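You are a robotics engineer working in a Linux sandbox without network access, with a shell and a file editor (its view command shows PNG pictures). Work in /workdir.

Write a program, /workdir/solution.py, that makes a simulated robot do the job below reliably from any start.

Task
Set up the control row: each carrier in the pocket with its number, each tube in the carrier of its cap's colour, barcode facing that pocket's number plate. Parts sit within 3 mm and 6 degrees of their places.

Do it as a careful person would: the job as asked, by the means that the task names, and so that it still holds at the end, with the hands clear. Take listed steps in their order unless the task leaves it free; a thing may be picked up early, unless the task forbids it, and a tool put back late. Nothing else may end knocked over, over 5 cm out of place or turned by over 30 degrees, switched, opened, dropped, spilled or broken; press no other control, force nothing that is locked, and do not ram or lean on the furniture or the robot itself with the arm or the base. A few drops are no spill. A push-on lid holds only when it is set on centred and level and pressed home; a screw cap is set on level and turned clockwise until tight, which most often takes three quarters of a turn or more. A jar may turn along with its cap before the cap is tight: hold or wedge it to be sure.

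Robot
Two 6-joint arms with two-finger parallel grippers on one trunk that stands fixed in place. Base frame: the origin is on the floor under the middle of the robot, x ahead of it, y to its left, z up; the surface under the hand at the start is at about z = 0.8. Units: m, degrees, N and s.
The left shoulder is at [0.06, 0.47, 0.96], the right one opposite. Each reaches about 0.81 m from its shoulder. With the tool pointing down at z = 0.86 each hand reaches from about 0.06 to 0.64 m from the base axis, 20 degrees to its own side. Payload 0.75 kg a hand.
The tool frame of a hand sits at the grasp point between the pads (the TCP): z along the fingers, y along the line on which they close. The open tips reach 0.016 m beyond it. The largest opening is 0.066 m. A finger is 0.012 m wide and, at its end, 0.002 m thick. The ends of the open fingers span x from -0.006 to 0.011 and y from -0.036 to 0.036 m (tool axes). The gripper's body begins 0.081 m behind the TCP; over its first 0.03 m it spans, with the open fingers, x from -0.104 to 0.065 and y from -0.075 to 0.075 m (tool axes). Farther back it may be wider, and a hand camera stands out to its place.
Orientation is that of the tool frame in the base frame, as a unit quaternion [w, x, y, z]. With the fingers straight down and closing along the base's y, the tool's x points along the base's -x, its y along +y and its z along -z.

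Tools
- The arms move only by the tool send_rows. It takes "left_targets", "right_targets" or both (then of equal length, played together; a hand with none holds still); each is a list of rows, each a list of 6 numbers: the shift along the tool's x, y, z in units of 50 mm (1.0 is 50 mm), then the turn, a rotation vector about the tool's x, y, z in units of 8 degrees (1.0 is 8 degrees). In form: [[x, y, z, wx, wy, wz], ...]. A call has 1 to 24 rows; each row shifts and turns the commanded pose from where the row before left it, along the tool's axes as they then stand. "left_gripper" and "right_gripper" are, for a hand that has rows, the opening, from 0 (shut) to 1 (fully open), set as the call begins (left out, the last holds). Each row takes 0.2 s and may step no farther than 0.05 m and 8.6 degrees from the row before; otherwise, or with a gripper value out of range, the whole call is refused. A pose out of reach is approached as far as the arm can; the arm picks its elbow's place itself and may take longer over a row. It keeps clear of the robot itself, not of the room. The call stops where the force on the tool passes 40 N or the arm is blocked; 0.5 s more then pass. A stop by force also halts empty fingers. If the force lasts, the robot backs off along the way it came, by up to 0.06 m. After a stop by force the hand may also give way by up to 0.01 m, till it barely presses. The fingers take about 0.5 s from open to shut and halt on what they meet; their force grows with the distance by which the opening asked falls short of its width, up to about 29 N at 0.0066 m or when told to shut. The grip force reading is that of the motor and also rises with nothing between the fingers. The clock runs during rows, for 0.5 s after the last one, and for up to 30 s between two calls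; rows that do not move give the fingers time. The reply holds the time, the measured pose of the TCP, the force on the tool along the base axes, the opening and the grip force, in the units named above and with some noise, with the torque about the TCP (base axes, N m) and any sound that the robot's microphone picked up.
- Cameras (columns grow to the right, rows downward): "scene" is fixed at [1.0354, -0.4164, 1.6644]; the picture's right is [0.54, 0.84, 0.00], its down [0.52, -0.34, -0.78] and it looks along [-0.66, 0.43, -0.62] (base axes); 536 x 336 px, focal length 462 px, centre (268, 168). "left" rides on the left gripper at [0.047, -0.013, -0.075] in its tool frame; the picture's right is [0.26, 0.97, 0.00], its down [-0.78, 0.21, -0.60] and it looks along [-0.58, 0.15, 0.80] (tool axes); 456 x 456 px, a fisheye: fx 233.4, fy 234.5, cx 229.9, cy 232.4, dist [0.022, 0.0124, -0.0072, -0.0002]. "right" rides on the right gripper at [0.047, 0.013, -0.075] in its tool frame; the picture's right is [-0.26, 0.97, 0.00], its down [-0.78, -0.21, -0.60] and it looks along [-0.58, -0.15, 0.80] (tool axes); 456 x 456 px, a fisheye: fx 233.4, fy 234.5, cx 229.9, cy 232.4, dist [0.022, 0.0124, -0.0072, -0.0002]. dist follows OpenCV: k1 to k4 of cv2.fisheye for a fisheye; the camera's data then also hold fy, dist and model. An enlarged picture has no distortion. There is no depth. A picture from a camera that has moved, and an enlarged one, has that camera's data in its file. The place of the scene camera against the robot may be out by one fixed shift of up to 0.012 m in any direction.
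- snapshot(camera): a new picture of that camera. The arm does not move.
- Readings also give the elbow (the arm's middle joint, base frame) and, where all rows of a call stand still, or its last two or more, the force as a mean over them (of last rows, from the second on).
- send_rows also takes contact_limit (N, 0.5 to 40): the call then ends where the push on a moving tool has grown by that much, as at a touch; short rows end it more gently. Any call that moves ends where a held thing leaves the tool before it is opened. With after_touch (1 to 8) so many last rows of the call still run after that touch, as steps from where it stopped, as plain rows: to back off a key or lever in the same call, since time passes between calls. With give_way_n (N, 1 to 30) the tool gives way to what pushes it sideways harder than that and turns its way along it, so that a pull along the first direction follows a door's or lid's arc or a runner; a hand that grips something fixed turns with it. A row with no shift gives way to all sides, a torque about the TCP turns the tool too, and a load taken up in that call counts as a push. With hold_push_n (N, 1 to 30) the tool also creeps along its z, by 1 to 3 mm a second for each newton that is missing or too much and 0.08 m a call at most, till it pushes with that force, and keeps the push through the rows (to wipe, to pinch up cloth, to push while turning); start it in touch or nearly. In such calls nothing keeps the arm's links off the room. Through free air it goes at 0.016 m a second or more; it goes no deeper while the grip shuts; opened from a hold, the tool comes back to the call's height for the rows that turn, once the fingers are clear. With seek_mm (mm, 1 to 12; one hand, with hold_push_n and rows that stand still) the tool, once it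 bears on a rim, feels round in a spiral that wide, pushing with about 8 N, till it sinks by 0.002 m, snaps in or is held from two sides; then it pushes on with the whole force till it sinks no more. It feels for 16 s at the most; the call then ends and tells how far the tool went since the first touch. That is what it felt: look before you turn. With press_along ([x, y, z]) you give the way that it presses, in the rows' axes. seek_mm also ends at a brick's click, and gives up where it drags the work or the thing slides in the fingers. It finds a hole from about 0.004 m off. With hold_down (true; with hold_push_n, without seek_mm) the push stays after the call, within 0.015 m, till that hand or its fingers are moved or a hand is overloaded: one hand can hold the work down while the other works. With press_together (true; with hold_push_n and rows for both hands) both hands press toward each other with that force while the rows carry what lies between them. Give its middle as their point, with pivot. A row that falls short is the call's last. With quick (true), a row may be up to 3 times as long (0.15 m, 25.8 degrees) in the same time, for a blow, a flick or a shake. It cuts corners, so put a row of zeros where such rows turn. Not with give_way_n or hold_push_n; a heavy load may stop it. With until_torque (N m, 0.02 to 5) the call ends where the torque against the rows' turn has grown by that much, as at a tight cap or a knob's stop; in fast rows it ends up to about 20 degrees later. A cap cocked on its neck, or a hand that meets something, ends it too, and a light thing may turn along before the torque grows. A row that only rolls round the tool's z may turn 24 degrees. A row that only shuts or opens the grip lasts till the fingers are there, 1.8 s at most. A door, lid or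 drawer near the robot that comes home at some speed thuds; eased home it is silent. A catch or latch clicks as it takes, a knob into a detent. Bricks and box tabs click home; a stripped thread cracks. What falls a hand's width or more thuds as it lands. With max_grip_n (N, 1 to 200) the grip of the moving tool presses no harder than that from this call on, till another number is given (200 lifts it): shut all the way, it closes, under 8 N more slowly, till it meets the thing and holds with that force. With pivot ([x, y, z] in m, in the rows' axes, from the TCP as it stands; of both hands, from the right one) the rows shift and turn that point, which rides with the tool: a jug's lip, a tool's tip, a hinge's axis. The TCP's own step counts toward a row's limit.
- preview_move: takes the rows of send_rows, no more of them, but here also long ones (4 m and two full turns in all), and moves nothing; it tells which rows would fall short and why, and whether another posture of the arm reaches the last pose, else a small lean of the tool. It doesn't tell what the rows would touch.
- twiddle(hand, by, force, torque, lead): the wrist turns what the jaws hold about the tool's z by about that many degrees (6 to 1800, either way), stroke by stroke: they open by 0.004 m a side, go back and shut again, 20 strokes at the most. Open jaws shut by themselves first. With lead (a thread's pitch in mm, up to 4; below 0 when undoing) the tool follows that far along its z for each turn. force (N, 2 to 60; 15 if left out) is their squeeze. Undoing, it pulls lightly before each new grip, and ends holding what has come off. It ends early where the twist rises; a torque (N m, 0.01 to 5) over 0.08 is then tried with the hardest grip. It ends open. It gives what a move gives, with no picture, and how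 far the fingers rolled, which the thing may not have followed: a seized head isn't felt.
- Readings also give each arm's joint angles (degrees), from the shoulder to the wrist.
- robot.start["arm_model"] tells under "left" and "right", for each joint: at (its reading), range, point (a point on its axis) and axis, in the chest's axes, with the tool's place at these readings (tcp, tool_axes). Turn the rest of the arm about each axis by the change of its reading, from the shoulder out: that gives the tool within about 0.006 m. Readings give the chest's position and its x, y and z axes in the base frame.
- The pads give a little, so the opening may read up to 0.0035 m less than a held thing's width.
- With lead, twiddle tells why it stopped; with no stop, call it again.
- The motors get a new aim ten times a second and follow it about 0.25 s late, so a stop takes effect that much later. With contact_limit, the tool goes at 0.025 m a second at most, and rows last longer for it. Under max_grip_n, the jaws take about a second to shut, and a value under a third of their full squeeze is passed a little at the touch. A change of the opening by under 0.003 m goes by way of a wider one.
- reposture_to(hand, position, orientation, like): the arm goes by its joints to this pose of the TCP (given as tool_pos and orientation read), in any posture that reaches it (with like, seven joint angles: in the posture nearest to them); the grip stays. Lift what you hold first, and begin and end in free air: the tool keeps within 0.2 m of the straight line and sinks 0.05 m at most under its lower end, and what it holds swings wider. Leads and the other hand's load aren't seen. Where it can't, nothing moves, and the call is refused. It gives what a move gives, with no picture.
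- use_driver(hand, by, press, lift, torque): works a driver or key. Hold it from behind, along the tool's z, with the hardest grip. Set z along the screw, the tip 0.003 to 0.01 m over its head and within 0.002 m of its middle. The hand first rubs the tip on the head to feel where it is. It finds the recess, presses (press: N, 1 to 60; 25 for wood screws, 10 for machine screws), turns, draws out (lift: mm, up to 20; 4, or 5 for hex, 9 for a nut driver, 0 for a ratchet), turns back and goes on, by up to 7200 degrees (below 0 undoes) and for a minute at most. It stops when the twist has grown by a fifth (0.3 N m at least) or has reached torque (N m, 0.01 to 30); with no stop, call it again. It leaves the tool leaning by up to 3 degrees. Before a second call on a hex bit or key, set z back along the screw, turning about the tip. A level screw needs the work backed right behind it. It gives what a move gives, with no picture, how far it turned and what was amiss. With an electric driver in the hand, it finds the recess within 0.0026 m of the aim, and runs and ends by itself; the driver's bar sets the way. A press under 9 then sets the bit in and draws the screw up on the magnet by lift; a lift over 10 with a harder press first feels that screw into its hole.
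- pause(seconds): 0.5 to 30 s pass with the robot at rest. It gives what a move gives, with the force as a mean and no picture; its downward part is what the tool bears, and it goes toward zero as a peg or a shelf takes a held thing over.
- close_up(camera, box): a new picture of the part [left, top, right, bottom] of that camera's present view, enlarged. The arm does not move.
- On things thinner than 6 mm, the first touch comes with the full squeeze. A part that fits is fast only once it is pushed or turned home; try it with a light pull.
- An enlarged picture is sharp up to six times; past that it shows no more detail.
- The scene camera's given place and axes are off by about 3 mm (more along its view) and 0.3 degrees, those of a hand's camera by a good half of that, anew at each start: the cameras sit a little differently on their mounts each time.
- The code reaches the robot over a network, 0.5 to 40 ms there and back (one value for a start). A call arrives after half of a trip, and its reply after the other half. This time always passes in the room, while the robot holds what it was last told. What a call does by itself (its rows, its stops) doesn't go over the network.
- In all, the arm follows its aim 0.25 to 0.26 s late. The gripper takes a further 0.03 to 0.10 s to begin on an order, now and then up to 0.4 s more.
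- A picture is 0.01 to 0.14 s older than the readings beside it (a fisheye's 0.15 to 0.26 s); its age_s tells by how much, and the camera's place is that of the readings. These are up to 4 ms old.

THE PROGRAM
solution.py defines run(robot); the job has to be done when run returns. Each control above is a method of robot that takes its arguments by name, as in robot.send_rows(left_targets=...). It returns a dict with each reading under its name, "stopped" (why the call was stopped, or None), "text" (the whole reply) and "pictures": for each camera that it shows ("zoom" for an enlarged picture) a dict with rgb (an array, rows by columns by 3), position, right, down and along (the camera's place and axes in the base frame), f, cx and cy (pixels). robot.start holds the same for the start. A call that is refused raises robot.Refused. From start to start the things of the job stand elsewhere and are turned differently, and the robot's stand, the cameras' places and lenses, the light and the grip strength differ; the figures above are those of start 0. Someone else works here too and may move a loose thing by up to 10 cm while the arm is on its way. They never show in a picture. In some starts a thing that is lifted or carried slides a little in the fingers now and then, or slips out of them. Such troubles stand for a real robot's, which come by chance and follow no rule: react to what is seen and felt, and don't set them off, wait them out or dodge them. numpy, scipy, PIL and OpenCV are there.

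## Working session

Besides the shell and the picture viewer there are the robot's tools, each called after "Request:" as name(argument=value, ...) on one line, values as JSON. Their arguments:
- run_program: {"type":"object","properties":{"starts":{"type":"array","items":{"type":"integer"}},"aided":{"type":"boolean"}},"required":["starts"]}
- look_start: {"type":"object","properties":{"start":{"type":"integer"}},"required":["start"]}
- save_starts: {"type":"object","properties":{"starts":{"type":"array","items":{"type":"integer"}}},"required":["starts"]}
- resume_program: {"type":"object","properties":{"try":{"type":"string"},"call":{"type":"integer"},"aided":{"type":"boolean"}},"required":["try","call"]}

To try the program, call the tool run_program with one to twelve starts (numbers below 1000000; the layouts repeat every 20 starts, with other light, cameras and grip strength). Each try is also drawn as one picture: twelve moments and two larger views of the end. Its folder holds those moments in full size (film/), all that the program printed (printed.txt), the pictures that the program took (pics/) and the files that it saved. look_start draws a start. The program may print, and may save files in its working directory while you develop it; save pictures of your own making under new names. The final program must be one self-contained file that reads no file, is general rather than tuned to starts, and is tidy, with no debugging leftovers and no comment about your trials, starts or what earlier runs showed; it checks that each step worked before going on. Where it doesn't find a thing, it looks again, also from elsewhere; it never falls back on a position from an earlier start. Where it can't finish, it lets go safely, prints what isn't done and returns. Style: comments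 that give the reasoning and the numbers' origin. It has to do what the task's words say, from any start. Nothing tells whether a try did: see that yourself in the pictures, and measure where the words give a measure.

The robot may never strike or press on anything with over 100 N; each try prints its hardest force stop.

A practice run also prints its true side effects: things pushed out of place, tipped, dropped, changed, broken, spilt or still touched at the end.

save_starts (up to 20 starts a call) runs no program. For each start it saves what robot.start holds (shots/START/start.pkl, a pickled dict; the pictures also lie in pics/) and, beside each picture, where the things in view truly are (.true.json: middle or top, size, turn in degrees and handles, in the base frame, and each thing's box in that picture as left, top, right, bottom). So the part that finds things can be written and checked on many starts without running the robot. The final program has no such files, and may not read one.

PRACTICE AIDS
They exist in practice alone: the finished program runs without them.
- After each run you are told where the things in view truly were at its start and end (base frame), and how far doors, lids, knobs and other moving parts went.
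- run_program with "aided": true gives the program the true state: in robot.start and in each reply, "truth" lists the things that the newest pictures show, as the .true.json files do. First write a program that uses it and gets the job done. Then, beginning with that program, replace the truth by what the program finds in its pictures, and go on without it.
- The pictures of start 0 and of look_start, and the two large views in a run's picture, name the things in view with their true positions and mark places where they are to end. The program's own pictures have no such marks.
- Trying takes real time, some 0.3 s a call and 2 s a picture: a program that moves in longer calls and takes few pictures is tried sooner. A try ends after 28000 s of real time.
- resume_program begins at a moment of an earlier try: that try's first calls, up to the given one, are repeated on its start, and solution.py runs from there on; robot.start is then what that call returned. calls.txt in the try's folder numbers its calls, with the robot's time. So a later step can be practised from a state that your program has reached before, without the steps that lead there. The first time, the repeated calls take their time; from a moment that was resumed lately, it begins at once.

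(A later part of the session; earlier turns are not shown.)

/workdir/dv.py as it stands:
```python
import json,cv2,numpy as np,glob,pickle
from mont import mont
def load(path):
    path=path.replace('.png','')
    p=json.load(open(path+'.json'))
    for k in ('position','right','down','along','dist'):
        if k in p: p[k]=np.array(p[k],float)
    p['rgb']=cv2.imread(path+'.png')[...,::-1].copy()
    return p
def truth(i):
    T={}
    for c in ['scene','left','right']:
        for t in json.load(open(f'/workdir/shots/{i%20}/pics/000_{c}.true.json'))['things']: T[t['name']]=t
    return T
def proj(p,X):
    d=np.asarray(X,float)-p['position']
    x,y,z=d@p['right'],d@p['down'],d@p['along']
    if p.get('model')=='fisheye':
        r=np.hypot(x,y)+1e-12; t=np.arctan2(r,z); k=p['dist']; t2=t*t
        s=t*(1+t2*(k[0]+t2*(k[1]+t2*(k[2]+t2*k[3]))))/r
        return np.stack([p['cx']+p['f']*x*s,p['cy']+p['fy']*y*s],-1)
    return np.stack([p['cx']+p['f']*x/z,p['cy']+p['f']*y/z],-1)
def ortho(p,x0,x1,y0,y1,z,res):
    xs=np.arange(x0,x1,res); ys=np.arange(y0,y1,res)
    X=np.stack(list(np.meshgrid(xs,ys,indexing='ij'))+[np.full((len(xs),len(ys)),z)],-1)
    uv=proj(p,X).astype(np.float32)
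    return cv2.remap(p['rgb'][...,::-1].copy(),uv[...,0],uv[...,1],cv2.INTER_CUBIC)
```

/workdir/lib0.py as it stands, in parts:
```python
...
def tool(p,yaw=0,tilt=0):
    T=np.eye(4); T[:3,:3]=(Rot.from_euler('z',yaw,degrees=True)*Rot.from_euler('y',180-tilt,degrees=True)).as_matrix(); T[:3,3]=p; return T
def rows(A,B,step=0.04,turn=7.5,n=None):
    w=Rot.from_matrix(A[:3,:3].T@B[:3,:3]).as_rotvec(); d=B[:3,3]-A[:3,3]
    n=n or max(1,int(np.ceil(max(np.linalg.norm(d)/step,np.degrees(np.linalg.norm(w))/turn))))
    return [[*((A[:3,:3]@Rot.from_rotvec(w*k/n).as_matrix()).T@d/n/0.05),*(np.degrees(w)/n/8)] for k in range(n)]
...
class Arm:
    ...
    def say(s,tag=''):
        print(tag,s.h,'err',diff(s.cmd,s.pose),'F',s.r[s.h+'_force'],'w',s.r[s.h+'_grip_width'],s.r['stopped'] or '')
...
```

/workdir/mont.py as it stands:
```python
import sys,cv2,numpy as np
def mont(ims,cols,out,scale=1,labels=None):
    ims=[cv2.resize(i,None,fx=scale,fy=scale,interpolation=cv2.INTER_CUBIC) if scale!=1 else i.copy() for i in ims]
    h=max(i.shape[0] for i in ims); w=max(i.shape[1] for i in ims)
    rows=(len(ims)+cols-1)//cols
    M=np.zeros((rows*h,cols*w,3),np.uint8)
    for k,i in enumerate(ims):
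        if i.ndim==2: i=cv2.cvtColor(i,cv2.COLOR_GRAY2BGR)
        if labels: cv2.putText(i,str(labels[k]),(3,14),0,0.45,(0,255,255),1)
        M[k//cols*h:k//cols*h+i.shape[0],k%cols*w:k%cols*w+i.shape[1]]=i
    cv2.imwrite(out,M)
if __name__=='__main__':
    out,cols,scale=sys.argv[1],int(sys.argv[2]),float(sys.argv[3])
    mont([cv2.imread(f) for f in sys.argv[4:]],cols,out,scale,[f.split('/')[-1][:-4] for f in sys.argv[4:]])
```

Request:
run_program(starts=[4])

```text
start 4: the program ran to its end; ended at 41 s after 59 calls; force stops 0; side effects: none; picture: runs/005_start4/film.png
truly, at the start (base frame, m): red banded carrier middle [0.445, 0.212, 0.823], turned -88.0 degrees; yellow banded carrier middle [0.541, 0.203, 0.823], turned 39.0 degrees; green banded carrier middle [0.402, 0.151, 0.823], turned -1.0 degrees; blue banded carrier middle [0.403, 0.041, 0.823], turned -140.0 degrees; grey banded carrier middle [0.414, -0.069, 0.823], turned 49.0 degrees; red capped control tube middle [0.355, -0.128, 0.845], turned -40.0 degrees; yellow capped control tube middle [0.355, -0.216, 0.845], turned -125.0 degrees; green capped control tube middle [0.355, -0.084, 0.845], turned -80.0 degrees; blue capped control tube middle [0.355, -0.172, 0.845], turned -155.0 degrees; flat-top tube carrier middle [0.609, -0.596, 0.913], turned -65.0 degrees; sample tube middle [0.66, -0.589, 0.946], turned -30.0 degrees; far left drawer middle [0.428, -0.056, 0.626], slid to 0.0 (shut 0.0, open 0.36); funnel-mouth tube carrier middle [0.66, -0.589, 0.913], turned -80.0 degrees
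truly, at the end (base frame, m): red banded carrier middle [0.445, 0.212, 0.823], turned -88.0 degrees; yellow banded carrier middle [0.541, 0.203, 0.823], turned 39.0 degrees; green banded carrier middle [0.402, 0.151, 0.823], turned -1.0 degrees; blue banded carrier middle [0.403, 0.041, 0.823], turned -140.0 degrees; grey banded carrier middle [0.414, -0.069, 0.823], turned 49.0 degrees; red capped control tube middle [0.355, -0.128, 0.845], turned -40.0 degrees; yellow capped control tube middle [0.355, -0.216, 0.845], turned -125.0 degrees; green capped control tube middle [0.355, -0.084, 0.845], turned -80.0 degrees; blue capped control tube middle [0.355, -0.172, 0.845], turned -155.0 degrees; far left drawer middle [0.428, -0.056, 0.626], slid to 0.0 (shut 0.0, open 0.36)
truly, parts that move: far left drawer slides from 0 (shut) to 360 (open) mm: 0 at the start, 0 to 0 on the way, 0 at the end
F [6.9, 7.1, 1.3] w 0.066 
0 right err [ 0.2  -0.5   0.9   0.01 -0.09  0.19] F [-5.7, -8.9, -3.5] w 0.066 
[[-0.743357732004146, 0.5464608587425014, 0.3857457869271681, 0.4202], [0.485594912697047, 0.8374840421487373, -0.2506353125737863, -0.1505], [-0.46001832901787676, 0.0010044942111518962, -0.8879088511547681, 1.0009], [0.0, 0.0, 0.0, 1.0]]
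0 right err [ 0.6  -1.    1.3  -0.16 -0.27  0.18] F [-5.5, -8.8, -2.7] w 0.033 
[[-0.7418032991689611, 0.546614628880971, 0.3885103767409087, 0.4206], [0.48436117954535224, 0.8373842517402841, -0.2533413955254833, -0.151], [-0.4638125840158711, 0.0002498613269635297, -0.8859333070146067, 1.0013], [0.0, 0.0, 0.0, 1.0]]
0 right err [ 0.6  -0.8   1.3  -0.13 -0.16  0.18] F [-3.3, -5.3, -1.5] w 0.0 
[[-0.7425992252759229, 0.5467284206147798, 0.3868260910430778, 0.4206], [0.4847184975872365, 0.8373099436255248, -0.2529032154848825, -0.1508], [-0.4621627080546106, -0.0003039702109193243, -0.8867950940807802, 1.0013], [0.0, 0.0, 0.0, 1.0]]
90 right err [-0.1   0.1   1.4   0.1  -0.41 -0.31] F [-1.9, -3.6, 1.0] w 0.0 
[[-0.5537569316173807, -0.7364634592948212, 0.38855480155212196, 0.4199], [-0.8326606003966357, 0.4928087283846605, -0.25261805512474406, -0.1499], [-0.005439230903156483, -0.4634232734244141, -0.8861203554911619, 1.0014], [0.0, 0.0, 0.0, 1.0]]
90 right err [ 0.1   0.5   1.3   0.   -0.34  0.19] F [-3.1, -5.0, -1.1] w 0.066 
[[-0.5465105345185289, -0.7412735853775161, 0.3896661484935968, 0.4201], [-0.8374457068660932, 0.4855781831131596, -0.25079576578577234, -0.1495], [-0.0033051039047041764, -0.46338677118157456, -0.8861499740913464, 1.0013], [0.0, 0.0, 0.0, 1.0]]
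time_s: 41.3
left_tool_pos: [0.2961, 0.3502, 1.0498]
left_orientation: [0.0, -0.001, 1.0, -0.003]
left_force: [1.7, -1.3, -0.8]
left_mean force: [1.42, -0.94, -0.06]
left_wrist_torque: [0.0, -0.02, 0.01]
left_grip_width: 0.066
left_grip_force: 0.1
left_joint angles: [26.7, -17.8, 0.0, 110.5, 0.3, 87.2, 26.8]
left_elbow: [0.0286, 0.487, 1.264]
right_tool_pos: [0.4201, -0.1495, 1.0013]
right_orientation: [0.115, -0.462, 0.854, -0.209]
right_force: [-3.1, -5.0, -1.1]
right_mean force: [-2.9, -3.4, -0.37]
right_wrist_torque: [-0.05, -0.08, 0.01]
right_grip_width: 0.066
right_grip_force: 0.1
right_joint angles: [52.7, 22.2, 0.0, 74.9, -27.8, 81.7, -0.3]
right_elbow: [0.1593, -0.3386, 1.217]
right joints allow a turn about the tool's z of: [170.0, -170.0]
chest position: [-0.0001, 0.0, 0.9601]
chest axes: [[1.0, 0.0, 0.0], [0.0, 1.0, 0.0], [0.0, 0.0, 1.0]]
```

```bash
cd /workdir; head -40 runs/005_start4/printed.txt; ls runs/005_start4/pics | grep png | tr '\n' ' '; cd runs/005_start4/pics; python3 ../../../mont.py ../../../v/a.png 3 1.1 $(ls *zoom.png | sed -n '1p;2p;4p;5p;6p;7p;8p;9p;10p')
```

```text
 left err [-1.1  -1.1  -0.1  -0.34 -0.34  0.11] F [6.4, -2.1, 1.9] w 0.066 
go right err [ 0.   -1.2   3.4   0.04 -0.12 -0.36] F [-0.4, -0.6, 2.3] w 0.066 
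still right err [ 1.2  -0.4   3.3   0.21 -0.45 -0.33] F [-0.5, 0.0, 2.5] w 0.066 
ax0 1 [ 421.2 -150.4  972.4] right err [-0.3  -0.4   2.4   0.09 -0.35 -0.45] F [-4.2, -4.0, -0.1] w 0.066 
ax0 1 [ 421.5 -150.4  970.9] right err [-1.5  -0.4   0.9  -0.06 -0.26 -0.24] F [-7.6, -6.4, -1.3] w 0.066 
ax0 1 [ 422.6 -150.   971.6] right err [-1.9   0.    1.6   0.17 -0.34 -0.11] F [-8.2, -6.3, -1.4] w 0.066 
ax0 1 [ 424.2 -150.4  972.1] right err [-1.8  -0.4   2.1   0.08 -0.47 -0.12] F [-9.0, -7.2, -2.2] w 0.066 
ax0 1 [ 425.3 -150.5  971.9] right err [-2.2  -0.5   1.9   0.08 -0.47 -0.12] F [-8.5, -7.2, -2.0] w 0.066 
ax0 1 [ 427.9 -150.5  972.5] right err [-1.1  -0.5   2.5   0.08 -0.47 -0.12] F [-8.6, -6.8, -2.2] w 0.066 
ax0 -1 [ 427.9 -150.5  972.4] right err [ 0.4  -0.5   2.4   0.08 -0.47 -0.12] F [-1.3, -1.8, 0.8] w 0.066 
ax0 -1 [ 427.9 -150.6  972.4] right err [ 1.9  -0.6   2.4   0.09 -0.47 -0.23] F [1.0, 0.5, 2.1] w 0.066 
ax0 -1 [ 427.3 -150.5  971.8] right err [ 2.8  -0.5   1.8   0.07 -0.36 -0.23] F [4.0, 2.4, 2.2] w 0.066 
ax0 -1 [ 424.8 -150.9  968.8] right err [ 1.8  -0.9  -1.2  -0.35  0.03 -0.25] F [6.9, 4.8, 1.0] w 0.066 
ax0 -1 [ 423.7 -151.   967.2] right err [ 2.2  -1.   -2.8  -0.37  0.16 -0.27] F [6.5, 6.9, 2.2] w 0.066 
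ax0 -1 [ 422.9 -151.1  966.3] right err [ 2.9  -1.1  -3.7  -0.48  0.14 -0.28] F [7.8, 6.7, 1.0] w 0.066 
ax1 1 [ 421.5 -149.1  966.2] right err [ 1.5  -0.6  -3.8  -0.37  0.16 -0.27] F [2.7, 1.9, -0.4] w 0.066 
ax1 1 [ 420.7 -148.3  966.4] right err [ 0.7  -1.3  -3.6  -0.37  0.16 -0.27] F [2.4, 0.7, -0.8] w 0.066 
ax1 1 [ 419.8 -146.9  966.4] right err [-0.2  -1.4  -3.6  -0.37  0.16 -0.27] F [-2.7, -3.2, -2.0] w 0.066 
ax1 1 [ 420.2 -145.8  968.1] right err [ 0.2  -1.8  -1.9  -0.22 -0.06 -0.24] F [-5.1, -6.1, -2.9] w 0.066 
ax1 1 [ 419.  -144.8  968.1] right err [-1.   -2.3  -1.9  -0.22 -0.06 -0.24] F [-5.8, -5.0, -2.5] w 0.066 
ax1 1 [ 419.2 -143.5  970. ] right err [-0.8  -2.5   0.   -0.06 -0.26 -0.24] F [-7.2, -7.3, -2.9] w 0.066 
ax1 -1 [ 419.3 -143.3  970.1] right err [-0.7  -0.8   0.1   0.05 -0.24 -0.23] F [-4.2, -4.5, -0.8] w 0.066 
ax1 -1 [ 419.3 -143.3  970.1] right err [-0.7   0.7   0.1   0.05 -0.24 -0.23] F [-1.3, -1.6, -0.3] w 0.066 
ax1 -1 [ 418.9 -143.9  969.1] right err [-1.1   1.6  -0.9  -0.08 -0.15 -0.24] F [4.9, 4.3, 2.4] w 0.066 
ax1 -1 [ 419.3 -145.2  968. ] right err [-0.7   1.8  -2.   -0.22 -0.06 -0.24] F [5.2, 6.1, 1.7] w 0.066 
ax1 -1 [ 419.3 -146.5  966.4] right err [-0.7   2.   -3.6  -0.35  0.04 -0.27] F [6.3, 6.5, 1.4] w 0.066 
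ax1 -1 [ 419.4 -148.   965.3] right err [-0.6   2.   -4.7  -0.49  0.13 -0.15] F [8.1, 7.4, 2.4] w 0.066 
ax2 1 [ 420.4 -148.9  965.3] right err [ 0.4   1.1  -6.2  -0.49  0.13 -0.15] F [5.5, 5.9, -0.7] w 0.066 
ax2 1 [ 419.9 -149.4  965.3] right err [-0.1   0.6  -7.7  -0.64  0.34 -0.17] F [-0.1, 0.6, -4.0] w 0.066 
ax2 1 [ 419.5 -149.7  965.8] right err [-0.5   0.3  -8.7  -0.64  0.34 -0.17] F [0.7, 0.7, -4.7] w 0.066 
ax2 1 [ 419.4 -150.   966.3] right err [-0.6   0.   -9.7  -0.78  0.43 -0.18] F [0.1, 0.4, -5.1] w 0.066 
ax2 1 [ 419.2 -150.2  967.7] right err [-0.8  -0.2  -9.8  -0.91  0.53 -0.19] F [-0.1, 0.8, -5.2] w 0.066 
ax2 1 [ 419.2 -150.3  968.4] right err [ -0.8   -0.3  -10.6   -0.93   0.64  -0.19] F [0.1, 0.9, -4.8] w 0.066 
ax2 -1 [ 419.3 -150.3  968.7] right err [-0.7  -0.3  -8.8  -0.91  0.53 -0.19] F [2.3, 3.3, -2.9] w 0.066 
ax2 -1 [ 419.6 -150.   968.9] right err [-0.4   0.   -7.1  -0.78  0.43 -0.18] F [5.1, 4.5, -0.1] w 0.066 
ax2 -1 [ 420.3 -149.3  969.1] right err [ 0.3   0.7  -5.4  -0.62  0.23 -0.18] F [9.1, 7.1, 2.1] w 0.066 
ax2 -1 [ 420.  -149.3  968.3] right err [ 0.    0.7  -4.7  -0.62  0.23 -0.18] F [8.2, 7.9, 1.0] w 0.066 
ax2 -1 [ 419.9 -149.5  967. ] right err [-0.1   0.5  -4.5  -0.51  0.25 -0.17] F [7.5, 8.0, 1.5] w 0.066 
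ax2 -1 [ 420.2 -149.2  966.7] right err [ 0.2   0.8  -3.3  -0.47  0.01 -0.15] F [6.9, 7.1, 1.3] w 0.066 
0 right err [ 0.2  -0.5   0.9   0.01 -0.09  0.19] F [-5.7, -8.9, -3.5] w 0.066 
000_left.png 000_right.png 000_scene.png 047_zoom.png 048_zoom.png 049_right.png 051_zoom.png 052_zoom.png 053_right.png 055_zoom.png 056_zoom.png 057_right.png 060_zoom.png 061_zoom.png 062_right.png 064_zoom.png 065_zoom.png 066_right.png 
```

View /workdir/v/a.png

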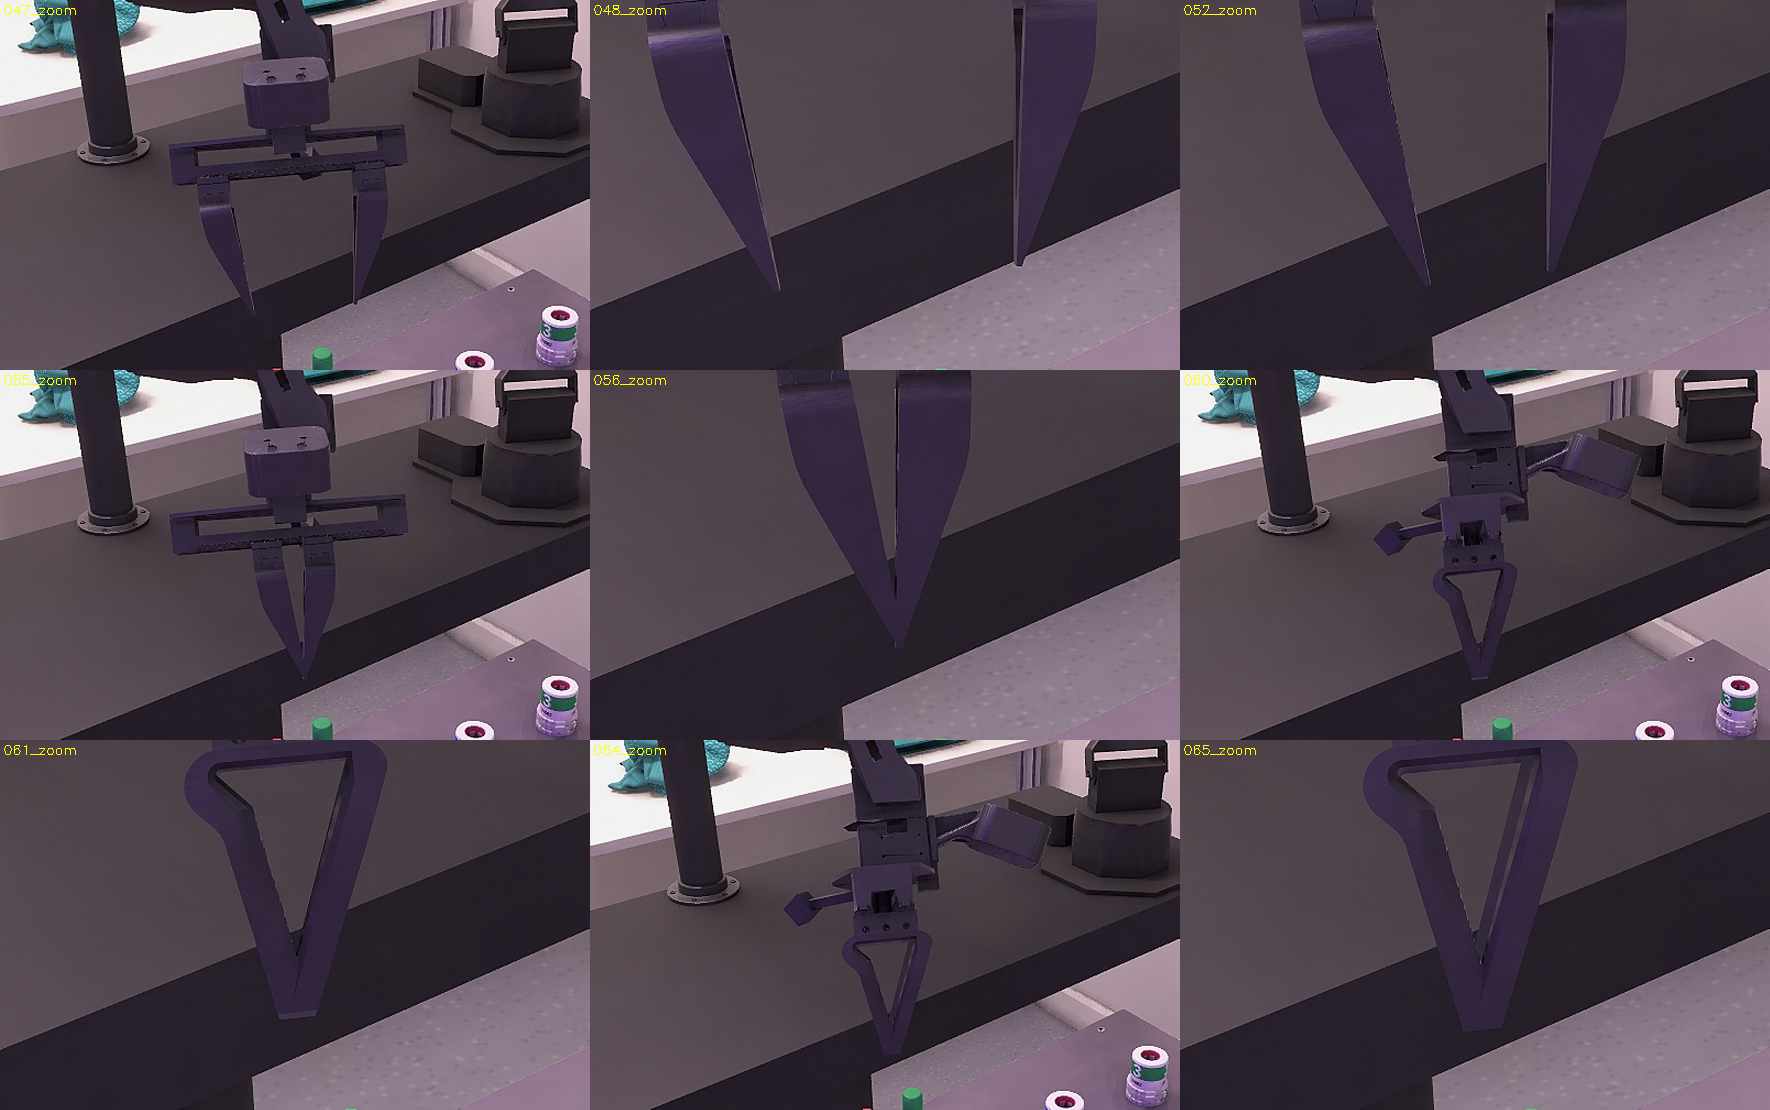

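```bash
cd /workdir
cat > logw.py <<'E'
class Logged:
    def __init__(s,robot):
        s._r=robot; s.start=robot.start; s.Refused=robot.Refused; s.log=[('start',{},s._slim(robot.start))]
    def _slim(s,r): return {k:v for k,v in r.items() if k not in('pictures','text')}
    def __getattr__(s,n):
        f=getattr(s._r,n)
        def g(**kw):
            try: r=f(**kw)
            except s.Refused as e:
                s.log.append((n,kw,{'refused':str(e)})); raise
            s.log.append((n,kw,s._slim(r))); return r
        return g
    def save(s):
        import pickle; pickle.dump(s.log,open('log.pkl','wb'))
E
cat lib0.py logw.py > solution.py; cat >> solution.py <<'E'
SH={'left':np.array([.06,.47,.96]),'right':np.array([.06,-.47,.96])}
def reach(h,T): return np.linalg.norm(T[:3,3]-0.2*T[:3,2]-SH[h])
def fproj(p,X):
    d=np.asarray(X,float)-p['position']; x,y,z=d@p['right'],d@p['down'],d@p['along']
    r=np.hypot(x,y)+1e-12; t=np.arctan2(r,z); k=p['dist']; t2=t*t
    s=t*(1+t2*(k[0]+t2*(k[1]+t2*(k[2]+t2*k[3]))))/r
    return p['cx']+p['f']*x*s,p['cy']+p['fy']*y*s
def run(robot):
    robot=Logged(robot)
    try: go(robot)
    finally: robot.save()
def go(robot):
    T={t['name']:t for t in robot.start['truth']}; o=np.array(T['red capped control tube']['centre']); o[2]=0.8
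    rng=np.random.default_rng(int(robot.start['left_tool_pos'][0]*1e4))
    A={h:Arm(robot,h) for h in SH}
    park={'left':tool([0.3,0.42,1.05]),'right':tool([0.3,-0.42,1.05])}
    for h in A: A[h].go(park[h])
    for h,a in A.items():
        n=0
        while n<18:
            p=o+[rng.uniform(-0.03,0.17),rng.uniform(-0.1,0.22),rng.uniform(0.125,0.17)]
            d=p-SH[h]; tl=rng.uniform(0,45); yaw=np.degrees(np.arctan2(d[1],d[0]))*0.7+rng.uniform(-35,35)
            B=tool(p,yaw,tl)
            if reach(h,B)>0.595: continue
            n+=1
            a.go(B,grip=[1,1,.75,.5,.25][n%5],still=2); a.say(f'{reach(h,B):.3f} {tl:.0f} {yaw:.0f}')
            pic=robot.snapshot(camera=h)['pictures'][h]
        a.go(park[h])
    a=A['right']
    for rr in (0.59,0.595,0.6,0.603,0.606):
        B=tool([.06+.1+np.sqrt(rr**2-(1.0+.1732-.96)**2),-.47,1.0],0,30)
        print(reach('right',B),robot.preview_move(right_targets=rows(a.cmd,B))['text'])
E
```

```text
(no output)
```

Request:
run_program(starts=[9,6,11], aided=true)

```text
start 9: the program ran to its end; ended at 80 s after 81 calls; force stops 0; side effects: none; picture: runs/006_start9/film.png
truly, at the start (base frame, m): red banded carrier middle [0.475, 0.12, 0.823], turned 24.0 degrees; yellow banded carrier middle [0.545, 0.213, 0.823], turned -16.0 degrees; green banded carrier middle [0.454, 0.022, 0.823], turned -119.0 degrees; blue banded carrier middle [0.431, 0.185, 0.823], turned 105.0 degrees; grey banded carrier middle [0.383, 0.109, 0.823], turned 145.0 degrees; red capped control tube middle [0.405, -0.078, 0.845], turned -40.0 degrees; yellow capped control tube middle [0.405, -0.166, 0.845], turned -125.0 degrees; green capped control tube middle [0.405, -0.034, 0.845], turned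 -80.0 degrees; blue capped control tube middle [0.405, -0.122, 0.845], turned -155.0 degrees; far left drawer middle [0.478, -0.006, 0.626], slid to 0.0 (shut 0.0, open 0.36)
truly, at the end (base frame, m): red banded carrier middle [0.475, 0.12, 0.823], turned 24.0 degrees; yellow banded carrier middle [0.545, 0.213, 0.823], turned -16.0 degrees; green banded carrier middle [0.454, 0.022, 0.823], turned -119.0 degrees; blue banded carrier middle [0.431, 0.185, 0.823], turned 105.0 degrees; grey banded carrier middle [0.383, 0.109, 0.823], turned 145.0 degrees; red capped control tube middle [0.405, -0.078, 0.845], turned -40.0 degrees; yellow capped control tube middle [0.405, -0.166, 0.845], turned -125.0 degrees; green capped control tube middle [0.405, -0.034, 0.845], turned -80.0 degrees; blue capped control tube middle [0.405, -0.122, 0.845], turned -155.0 degrees; flat-top tube carrier middle [0.659, -0.546, 0.913], turned -65.0 degrees; sample tube middle [0.71, -0.539, 0.946], turned -30.0 degrees; funnel-mouth tube carrier middle [0.71, -0.539, 0.913], turned -80.0 degrees
truly, parts that move: far left drawer slides from 0 (shut) to 360 (open) mm: 0 at the start, 0 to 0 on the way, 0 at the end
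.8] w 0.0656 
0.542 27 -34 left err [  2.6    0.16 -10.17   1.33   0.41   0.18] F [8.3, -14.0, 1.0] w 0.0496 
0.494 38 -54 left err [  0.6    3.54 -10.24   0.64   0.94   0.34] F [9.3, -8.0, -2.5] w 0.0324 
0.553 3 -25 left err [-1.08  0.36  1.79  0.16 -0.46 -0.21] F [-9.1, 11.2, -3.2] w 0.0166 
0.527 38 -49 left err [-0.09 -1.28  3.4   0.13 -0.27  0.02] F [-3.5, 2.6, 2.1] w 0.0658 
0.422 38 -7 left err [ 0.51 -1.17 -3.23  0.02 -0.05 -0.02] F [6.2, -8.0, -2.2] w 0.0658 
0.595 24 -20 left err [-0.13 -1.16  3.15  0.04 -0.12  0.43] F [-14.8, 14.9, -4.1] w 0.0499 
0.553 25 0 left err [ -0.98  -0.42 -10.03   0.59   1.13   0.01] F [14.7, -13.6, 0.8] w 0.0326 
0.559 9 70 right err [-2.94 -3.46 -0.23 -0.23 -0.07 -0.25] F [-10.1, -11.4, -2.7] w 0.0658 
0.425 41 7 right err [ 0.43  0.9  -5.72 -0.45  0.41 -0.09] F [5.4, 9.9, -2.2] w 0.0502 
0.478 37 -1 right err [-3.77 -1.28  2.46  0.07 -0.01 -0.08] F [-5.6, -6.8, -0.4] w 0.0329 
0.568 10 14 right err [-0.55  0.75  1.63  0.28  0.05  0.  ] F [-11.2, -11.4, -3.5] w 0.0169 
0.520 12 26 right err [-3.46  1.81 -7.64 -0.79  0.98 -0.12] F [9.2, 12.7, -0.8] w 0.0661 
0.548 22 31 right err [-2.57 -1.37  3.35  0.11  0.47 -0.36] F [-9.3, -10.6, -1.0] w 0.0661 
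0.523 42 21 right err [ -0.29   1.9  -13.17  -1.03   0.75   0.15] F [5.9, 11.1, -0.6] w 0.0504 
0.456 26 55 right err [-0.48  1.29 -6.66 -0.43  0.37  0.11] F [6.8, 9.1, -2.1] w 0.033 
0.563 0 61 right err [-3.46  2.06  1.72  0.55  0.29 -0.19] F [-11.1, -10.7, -2.5] w 0.0171 
0.461 18 22 right err [-0.35 -0.21 -6.86 -0.52  0.72 -0.03] F [7.9, 9.8, 0.6] w 0.0656 
0.591 4 26 right err [-0.32 -1.38  2.68 -0.03 -0.12 -0.09] F [-11.0, -15.7, -3.4] w 0.0656 
0.582 44 23 right err [-0.32 -0.12  0.35 -0.39  0.33 -0.14] F [-8.0, -16.8, -0.3] w 0.0499 
0.592 12 21 right err [ 0.19  0.29  0.39 -0.06  0.01 -0.08] F [-7.9, -11.0, -1.5] w 0.0327 
0.593 21 51 right err [ -2.89  -0.53 -14.42  -0.96   0.98  -0.15] F [5.6, 6.6, -0.3] w 0.0169 
0.498 4 -5 right err [-0.22  2.68 -6.73 -0.05  0.6   0.19] F [9.2, 8.6, -0.4] w 0.0655 
0.450 26 42 right err [ 0.55 -0.17 -8.03 -0.64  0.78 -0.17] F [7.8, 8.6, -0.6] w 0.0655 
0.439 45 51 right err [-0.39  0.93  5.97  0.49 -0.08  0.04] F [1.3, 0.4, 4.3] w 0.0494 
0.564 5 -3 right err [-1.32  1.22  1.39  0.01 -0.01  0.32] F [-9.0, -8.4, -1.7] w 0.033 
0.590001835980661 every row is in reach
0.5950018205522996 every row is in reach
0.6000018053810764 every row is in reach
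0.6030017963991078 every row is in reach
0.6060017875060693 every row is in reach

start 6: the program ran to its end; ended at 85 s after 81 calls; force stops 0; side effects: none; picture: runs/006_start6/film.png
truly, at the start (base frame, m): red banded carrier middle [0.364, 0.016, 0.823], turned -2.0 degrees; yellow banded carrier middle [0.284, 0.029, 0.823], turned 166.0 degrees; green banded carrier middle [0.36, -0.049, 0.823], turned 31.0 degrees; blue banded carrier middle [0.301, 0.141, 0.823], turned -35.0 degrees; grey banded carrier middle [0.388, 0.187, 0.823], turned 147.0 degrees; red capped control tube middle [0.305, -0.128, 0.845], turned -40.0 degrees; yellow capped control tube middle [0.305, -0.216, 0.845], turned -125.0 degrees; green capped control tube middle [0.305, -0.084, 0.845], turned -80.0 degrees; blue capped control tube middle [0.305, -0.172, 0.845], turned -155.0 degrees
truly, at the end (base frame, m): red banded carrier middle [0.364, 0.016, 0.823], turned -2.0 degrees; yellow banded carrier middle [0.284, 0.029, 0.823], turned 166.0 degrees; green banded carrier middle [0.36, -0.049, 0.823], turned 31.0 degrees; blue banded carrier middle [0.301, 0.141, 0.823], turned -35.0 degrees; grey banded carrier middle [0.388, 0.187, 0.823], turned 147.0 degrees; red capped control tube middle [0.305, -0.128, 0.845], turned -40.0 degrees; yellow capped control tube middle [0.305, -0.216, 0.845], turned -125.0 degrees; green capped control tube middle [0.305, -0.084, 0.845], turned -80.0 degrees; blue capped control tube middle [0.305, -0.172, 0.845], turned -155.0 degrees; flat-top tube carrier middle [0.559, -0.596, 0.913], turned -65.0 degrees; sample tube middle [0.61, -0.589, 0.946], turned -30.0 degrees; funnel-mouth tube carrier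 middle [0.61, -0.589, 0.913], turned -80.0 degrees; middle left drawer middle [0.378, -0.535, 0.626], slid to 0.0 (shut 0.0, open 0.36)
truly, parts that move: middle left drawer slides from 0 (shut) to 360 (open) mm: 0 at the start, 0 to 0 on the way, 0 at the end; far left drawer slides from 0 (shut) to 360 (open) mm: 0 at the start, 0 to 0 on the way, 0 at the end
-0.03  0.14] F [-5.6, 13.4, -2.7] w 0.0654 
0.374 44 -76 left err [-0.67 -0.77 -4.62  0.6   0.44 -0.14] F [6.3, -9.0, -3.1] w 0.0493 
0.550 5 -10 left err [-1.12  2.32  1.6  -0.44 -0.11 -0.15] F [-8.2, 10.3, -2.7] w 0.0328 
0.525 12 -51 left err [  0.67   0.38 -10.86   0.61   1.05   0.11] F [10.9, -10.7, -0.7] w 0.0164 
0.517 30 -10 left err [-2.16  1.97 -0.02 -0.02  0.64  0.03] F [-6.1, 9.2, -0.1] w 0.0661 
0.395 28 -50 left err [ 1.22  0.82 -4.04  0.57  0.38  0.11] F [4.9, -8.4, -1.3] w 0.0661 
0.416 43 -72 left err [-0.08  1.75  0.28 -0.24  0.02 -0.  ] F [-5.8, 4.5, 1.0] w 0.05 
0.521 26 -61 left err [-1.24  0.75  1.23  0.19 -0.06 -0.35] F [-4.4, 10.7, -0.7] w 0.0332 
0.423 25 22 right err [-1.08 -2.17  0.83 -0.49  0.16 -0.21] F [-3.9, -6.3, 1.0] w 0.066 
0.428 19 13 right err [-2.95 -1.06  2.58 -0.16  0.04 -0.19] F [-5.2, -7.5, -0.2] w 0.05 
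0.549 8 64 right err [-2.7  -0.44 -0.29 -0.32  0.3   0.06] F [-11.9, -8.5, -2.3] w 0.033 
0.510 16 30 right err [-0.75 -0.09 -9.24 -1.16  0.38  0.46] F [4.4, 10.3, 0.5] w 0.0169 
0.530 31 52 right err [-0.96 -3.86 -1.31 -0.61 -0.07 -0.24] F [-6.0, -10.7, -0.1] w 0.0659 
0.540 16 51 right err [ 1.67 -3.98 -3.48 -0.24  0.53 -0.37] F [-5.4, -5.9, -1.5] w 0.0659 
0.450 7 46 right err [ 2.29  0.61 -7.11 -0.48  0.99  0.01] F [8.0, 8.5, -0.6] w 0.0499 
0.470 44 32 right err [-0.41 -0.52 -1.21 -0.34 -0.31  0.42] F [-2.2, -9.6, 0.7] w 0.0328 
0.434 19 38 right err [-0.41 -3.93 -1.85  0.12  0.63 -0.35] F [-5.1, -4.0, -1.0] w 0.0164 
0.404 36 47 right err [ 0.04  1.72 -1.56 -0.3   0.07  0.19] F [3.3, 5.7, 0.5] w 0.066 
0.497 43 17 right err [-1.74  0.24 -1.33 -0.    0.1   0.18] F [-6.0, -10.0, -0.4] w 0.066 
0.554 16 35 right err [-0.11 -1.13 -1.17 -0.43  0.05 -0.31] F [-6.5, -10.5, -2.4] w 0.0499 
0.420 35 21 right err [-1.13  4.04 -8.29 -0.76  1.01  0.  ] F [6.9, 8.0, -1.7] w 0.0327 
0.366 27 60 right err [ 0.58  2.04 -4.13 -0.2   0.05  0.04] F [6.4, 7.6, -1.1] w 0.0171 
0.500 4 17 right err [-1.53 -2.17 -0.35  0.01 -0.07 -0.17] F [-6.4, -9.1, -2.0] w 0.0656 
0.430 32 63 right err [ 1.98 -0.24 -8.04 -1.04  0.65 -0.55] F [5.2, 8.9, -1.5] w 0.0656 
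0.380 23 44 right err [ 1.33  0.23 -5.03 -0.51  0.11 -0.02] F [5.6, 7.4, -2.5] w 0.0498 
0.505 21 70 right err [ 2.21 -2.34 -0.22 -0.19 -0.23 -0.31] F [-6.1, -10.6, -2.2] w 0.033 
0.590001835980661 every row is in reach
0.5950018205522996 every row is in reach
0.6000018053810764 every row is in reach
0.6030017963991078 every row is in reach
0.6060017875060693 every row is in reach

start 11: the program ran to its end; ended at 85 s after 81 calls; force stops 0; side effects: none; picture: runs/006_start11/film.png
truly, at the start (base frame, m): red banded carrier middle [0.298, 0.153, 0.823], turned -177.0 degrees; yellow banded carrier middle [0.371, 0.14, 0.823], turned -15.0 degrees; green banded carrier middle [0.306, 0.075, 0.823], turned -75.0 degrees; blue banded carrier middle [0.353, -0.032, 0.823], turned 112.0 degrees; grey banded carrier middle [0.463, 0.245, 0.823], turned -32.0 degrees; red capped control tube middle [0.305, -0.078, 0.845], turned -40.0 degrees; yellow capped control tube middle [0.305, -0.166, 0.845], turned -125.0 degrees; green capped control tube middle [0.305, -0.034, 0.845], turned -80.0 degrees; blue capped control tube middle [0.305, -0.122, 0.845], turned -155.0 degrees; far left drawer middle [0.378, -0.006, 0.626], slid to 0.0 (shut 0.0, open 0.36)
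truly, at the end (base frame, m): red banded carrier middle [0.298, 0.153, 0.823], turned -177.0 degrees; yellow banded carrier middle [0.371, 0.14, 0.823], turned -15.0 degrees; green banded carrier middle [0.306, 0.075, 0.823], turned -75.0 degrees; blue banded carrier middle [0.353, -0.032, 0.823], turned 112.0 degrees; grey banded carrier middle [0.463, 0.245, 0.823], turned -32.0 degrees; red capped control tube middle [0.305, -0.078, 0.845], turned -40.0 degrees; yellow capped control tube middle [0.305, -0.166, 0.845], turned -125.0 degrees; green capped control tube middle [0.305, -0.034, 0.845], turned -80.0 degrees; blue capped control tube middle [0.305, -0.122, 0.845], turned -155.0 degrees; flat-top tube carrier middle [0.559, -0.546, 0.913], turned -65.0 degrees; sample tube middle [0.61, -0.539, 0.946], turned -30.0 degrees; funnel-mouth tube carrier middle [0.61, -0.539, 0.913], turned -80.0 degrees; middle left drawer middle [0.378, -0.485, 0.626], slid to 0.0 (shut 0.0, open 0.36)
truly, parts that move: far left drawer slides from 0 (shut) to 360 (open) mm: 0 at the start, 0 to 0 on the way, 0 at the end; middle left drawer slides from 0 (shut) to 360 (open) mm: 0 at the start, 0 to 0 on the way, 0 at the end
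.6   0.1 ] F [8.3, -11.7, -1.0] w 0.0658 
0.482 5 -20 left err [ 1.29 -1.8  -7.93  0.85  0.51  0.14] F [8.0, -8.7, -1.2] w 0.0498 
0.489 27 -63 left err [-2.88  2.24 -0.57  0.36  0.4   0.09] F [-9.3, 6.7, -1.0] w 0.0331 
0.592 19 -51 left err [-0.86 -1.25 -0.1   0.13  0.17 -0.17] F [-15.0, 17.6, -4.6] w 0.0172 
0.493 1 -21 left err [ 2.24 -0.81 -6.43  0.77  0.13 -0.05] F [6.2, -8.1, -1.4] w 0.0663 
0.427 31 -8 left err [ 1.09 -0.89 -5.78  0.82  0.03  0.32] F [3.8, -12.1, -0.1] w 0.0663 
0.540 10 -33 left err [-0.76  0.6   0.8   0.09  0.09  0.32] F [-10.3, 9.7, -2.3] w 0.0501 
0.432 24 -21 left err [ 0.59 -1.96 -5.98  0.86  0.37 -0.17] F [4.8, -10.4, -0.7] w 0.0332 
0.427 28 18 right err [-1.03 -3.25  0.62 -0.28  0.28 -0.25] F [-2.6, -8.1, -0.8] w 0.066 
0.405 26 56 right err [-2.07 -0.68 -4.16  0.18  0.32  0.12] F [-1.7, -0.9, -3.1] w 0.0498 
0.586 18 67 right err [-0.91 -0.73  1.33  0.02  0.1   0.22] F [-6.3, -17.9, -4.6] w 0.0331 
0.551 6 22 right err [-0.05 -0.27 -7.53 -0.68  0.84 -0.12] F [-2.7, -3.4, -4.3] w 0.0169 
0.398 36 8 right err [ 0.92 -0.44 -3.43 -0.42  0.53 -0.31] F [4.8, 9.2, -3.0] w 0.066 
0.445 3 57 right err [-1.72 -0.62  1.68  0.27  0.11  0.14] F [-7.6, -6.6, -2.5] w 0.066 
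0.588 1 69 right err [ 0.54 -1.7   1.67  0.13  0.31 -0.34] F [-13.0, -13.5, -3.9] w 0.0501 
0.550 36 40 right err [-2.77 -1.61  0.3  -0.52  0.32  0.18] F [-3.0, -12.9, -0.6] w 0.0333 
0.323 42 35 right err [-0.1   0.2  -2.79 -0.1   0.17 -0.24] F [5.8, 7.0, -2.5] w 0.0168 
0.478 41 69 right err [-1.15 -2.37  1.33  0.05  0.   -0.13] F [-5.4, -9.0, 0.5] w 0.0659 
0.369 33 14 right err [ 0.14  1.1  -2.9  -0.07  0.16 -0.01] F [5.5, 7.7, -2.8] w 0.0659 
0.447 13 17 right err [-0.78 -1.94  1.36  0.21 -0.11  0.18] F [-4.2, -7.2, -2.2] w 0.0502 
0.431 12 55 right err [-0.59  0.77 -4.13 -0.15  0.39 -0.13] F [6.0, 9.6, -1.2] w 0.0334 
0.490 3 28 right err [-2.03 -0.13  1.66  0.31  0.13  0.32] F [-7.9, -7.2, -1.9] w 0.0167 
0.365 37 13 right err [ 1.04 -0.36 -3.03 -0.44  0.24 -0.13] F [4.5, 8.6, -1.4] w 0.0662 
0.471 24 36 right err [ 0.39 -1.87  0.99  0.11 -0.3  -0.24] F [-2.9, -9.4, -1.6] w 0.0662 
0.540 14 36 right err [ 0.25 -2.48  0.44  0.21 -0.11 -0.3 ] F [-8.2, -9.3, -3.3] w 0.05 
0.589 34 45 right err [-1.95 -1.44 -0.32 -0.16  0.43  0.18] F [-8.9, -16.3, -2.0] w 0.0327 
0.590001835980661 every row is in reach
0.5950018205522996 every row is in reach
0.6000018053810764 every row is in reach
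0.6030017963991078 every row is in reach
0.6060017875060693 every row is in reach
```

```bash
cd /workdir; ls runs/006_start9; cat > /tmp/a.py <<'E'
import sys; sys.path.insert(0,'/workdir')
from dv import *
ims=[]
for s in (9,11):
  T=truth(s); o=np.array(T['red capped control tube']['centre']); o[2]=.8
  fs=sorted(f for f in glob.glob(f'runs/006_start{s}/pics/*.png') if '000' not in f)
  for f in fs[::6]:
    p=load(f); im=p['rgb'][...,::-1].copy()
    a=np.linspace(0,6.28,24)
    def c(x,r,z): 
        for u in proj(p,np.stack([x[0]+r*np.cos(a),x[1]+r*np.sin(a),z+0*a],-1)): cv2.circle(im,tuple(u.astype(int)),1,(0,255,0),-1)
    for k in ((162,214),(153,156),(150,98),(153,40),(162,-18)): c(o[:2]+np.array(k)/1000,.026,.8145)
    for n,t in T.items():
        if 'banded' in n: c(t['centre'],.0163,.846)
        if 'control' in n: c(t['centre'],.008,.885)
    ims.append(im)
mont(ims,4,'v/a.png')
E
python3 /tmp/a.py
```

```text
calls.txt
film
film.png
log.pkl
pics
printed.txt
solution.py
```

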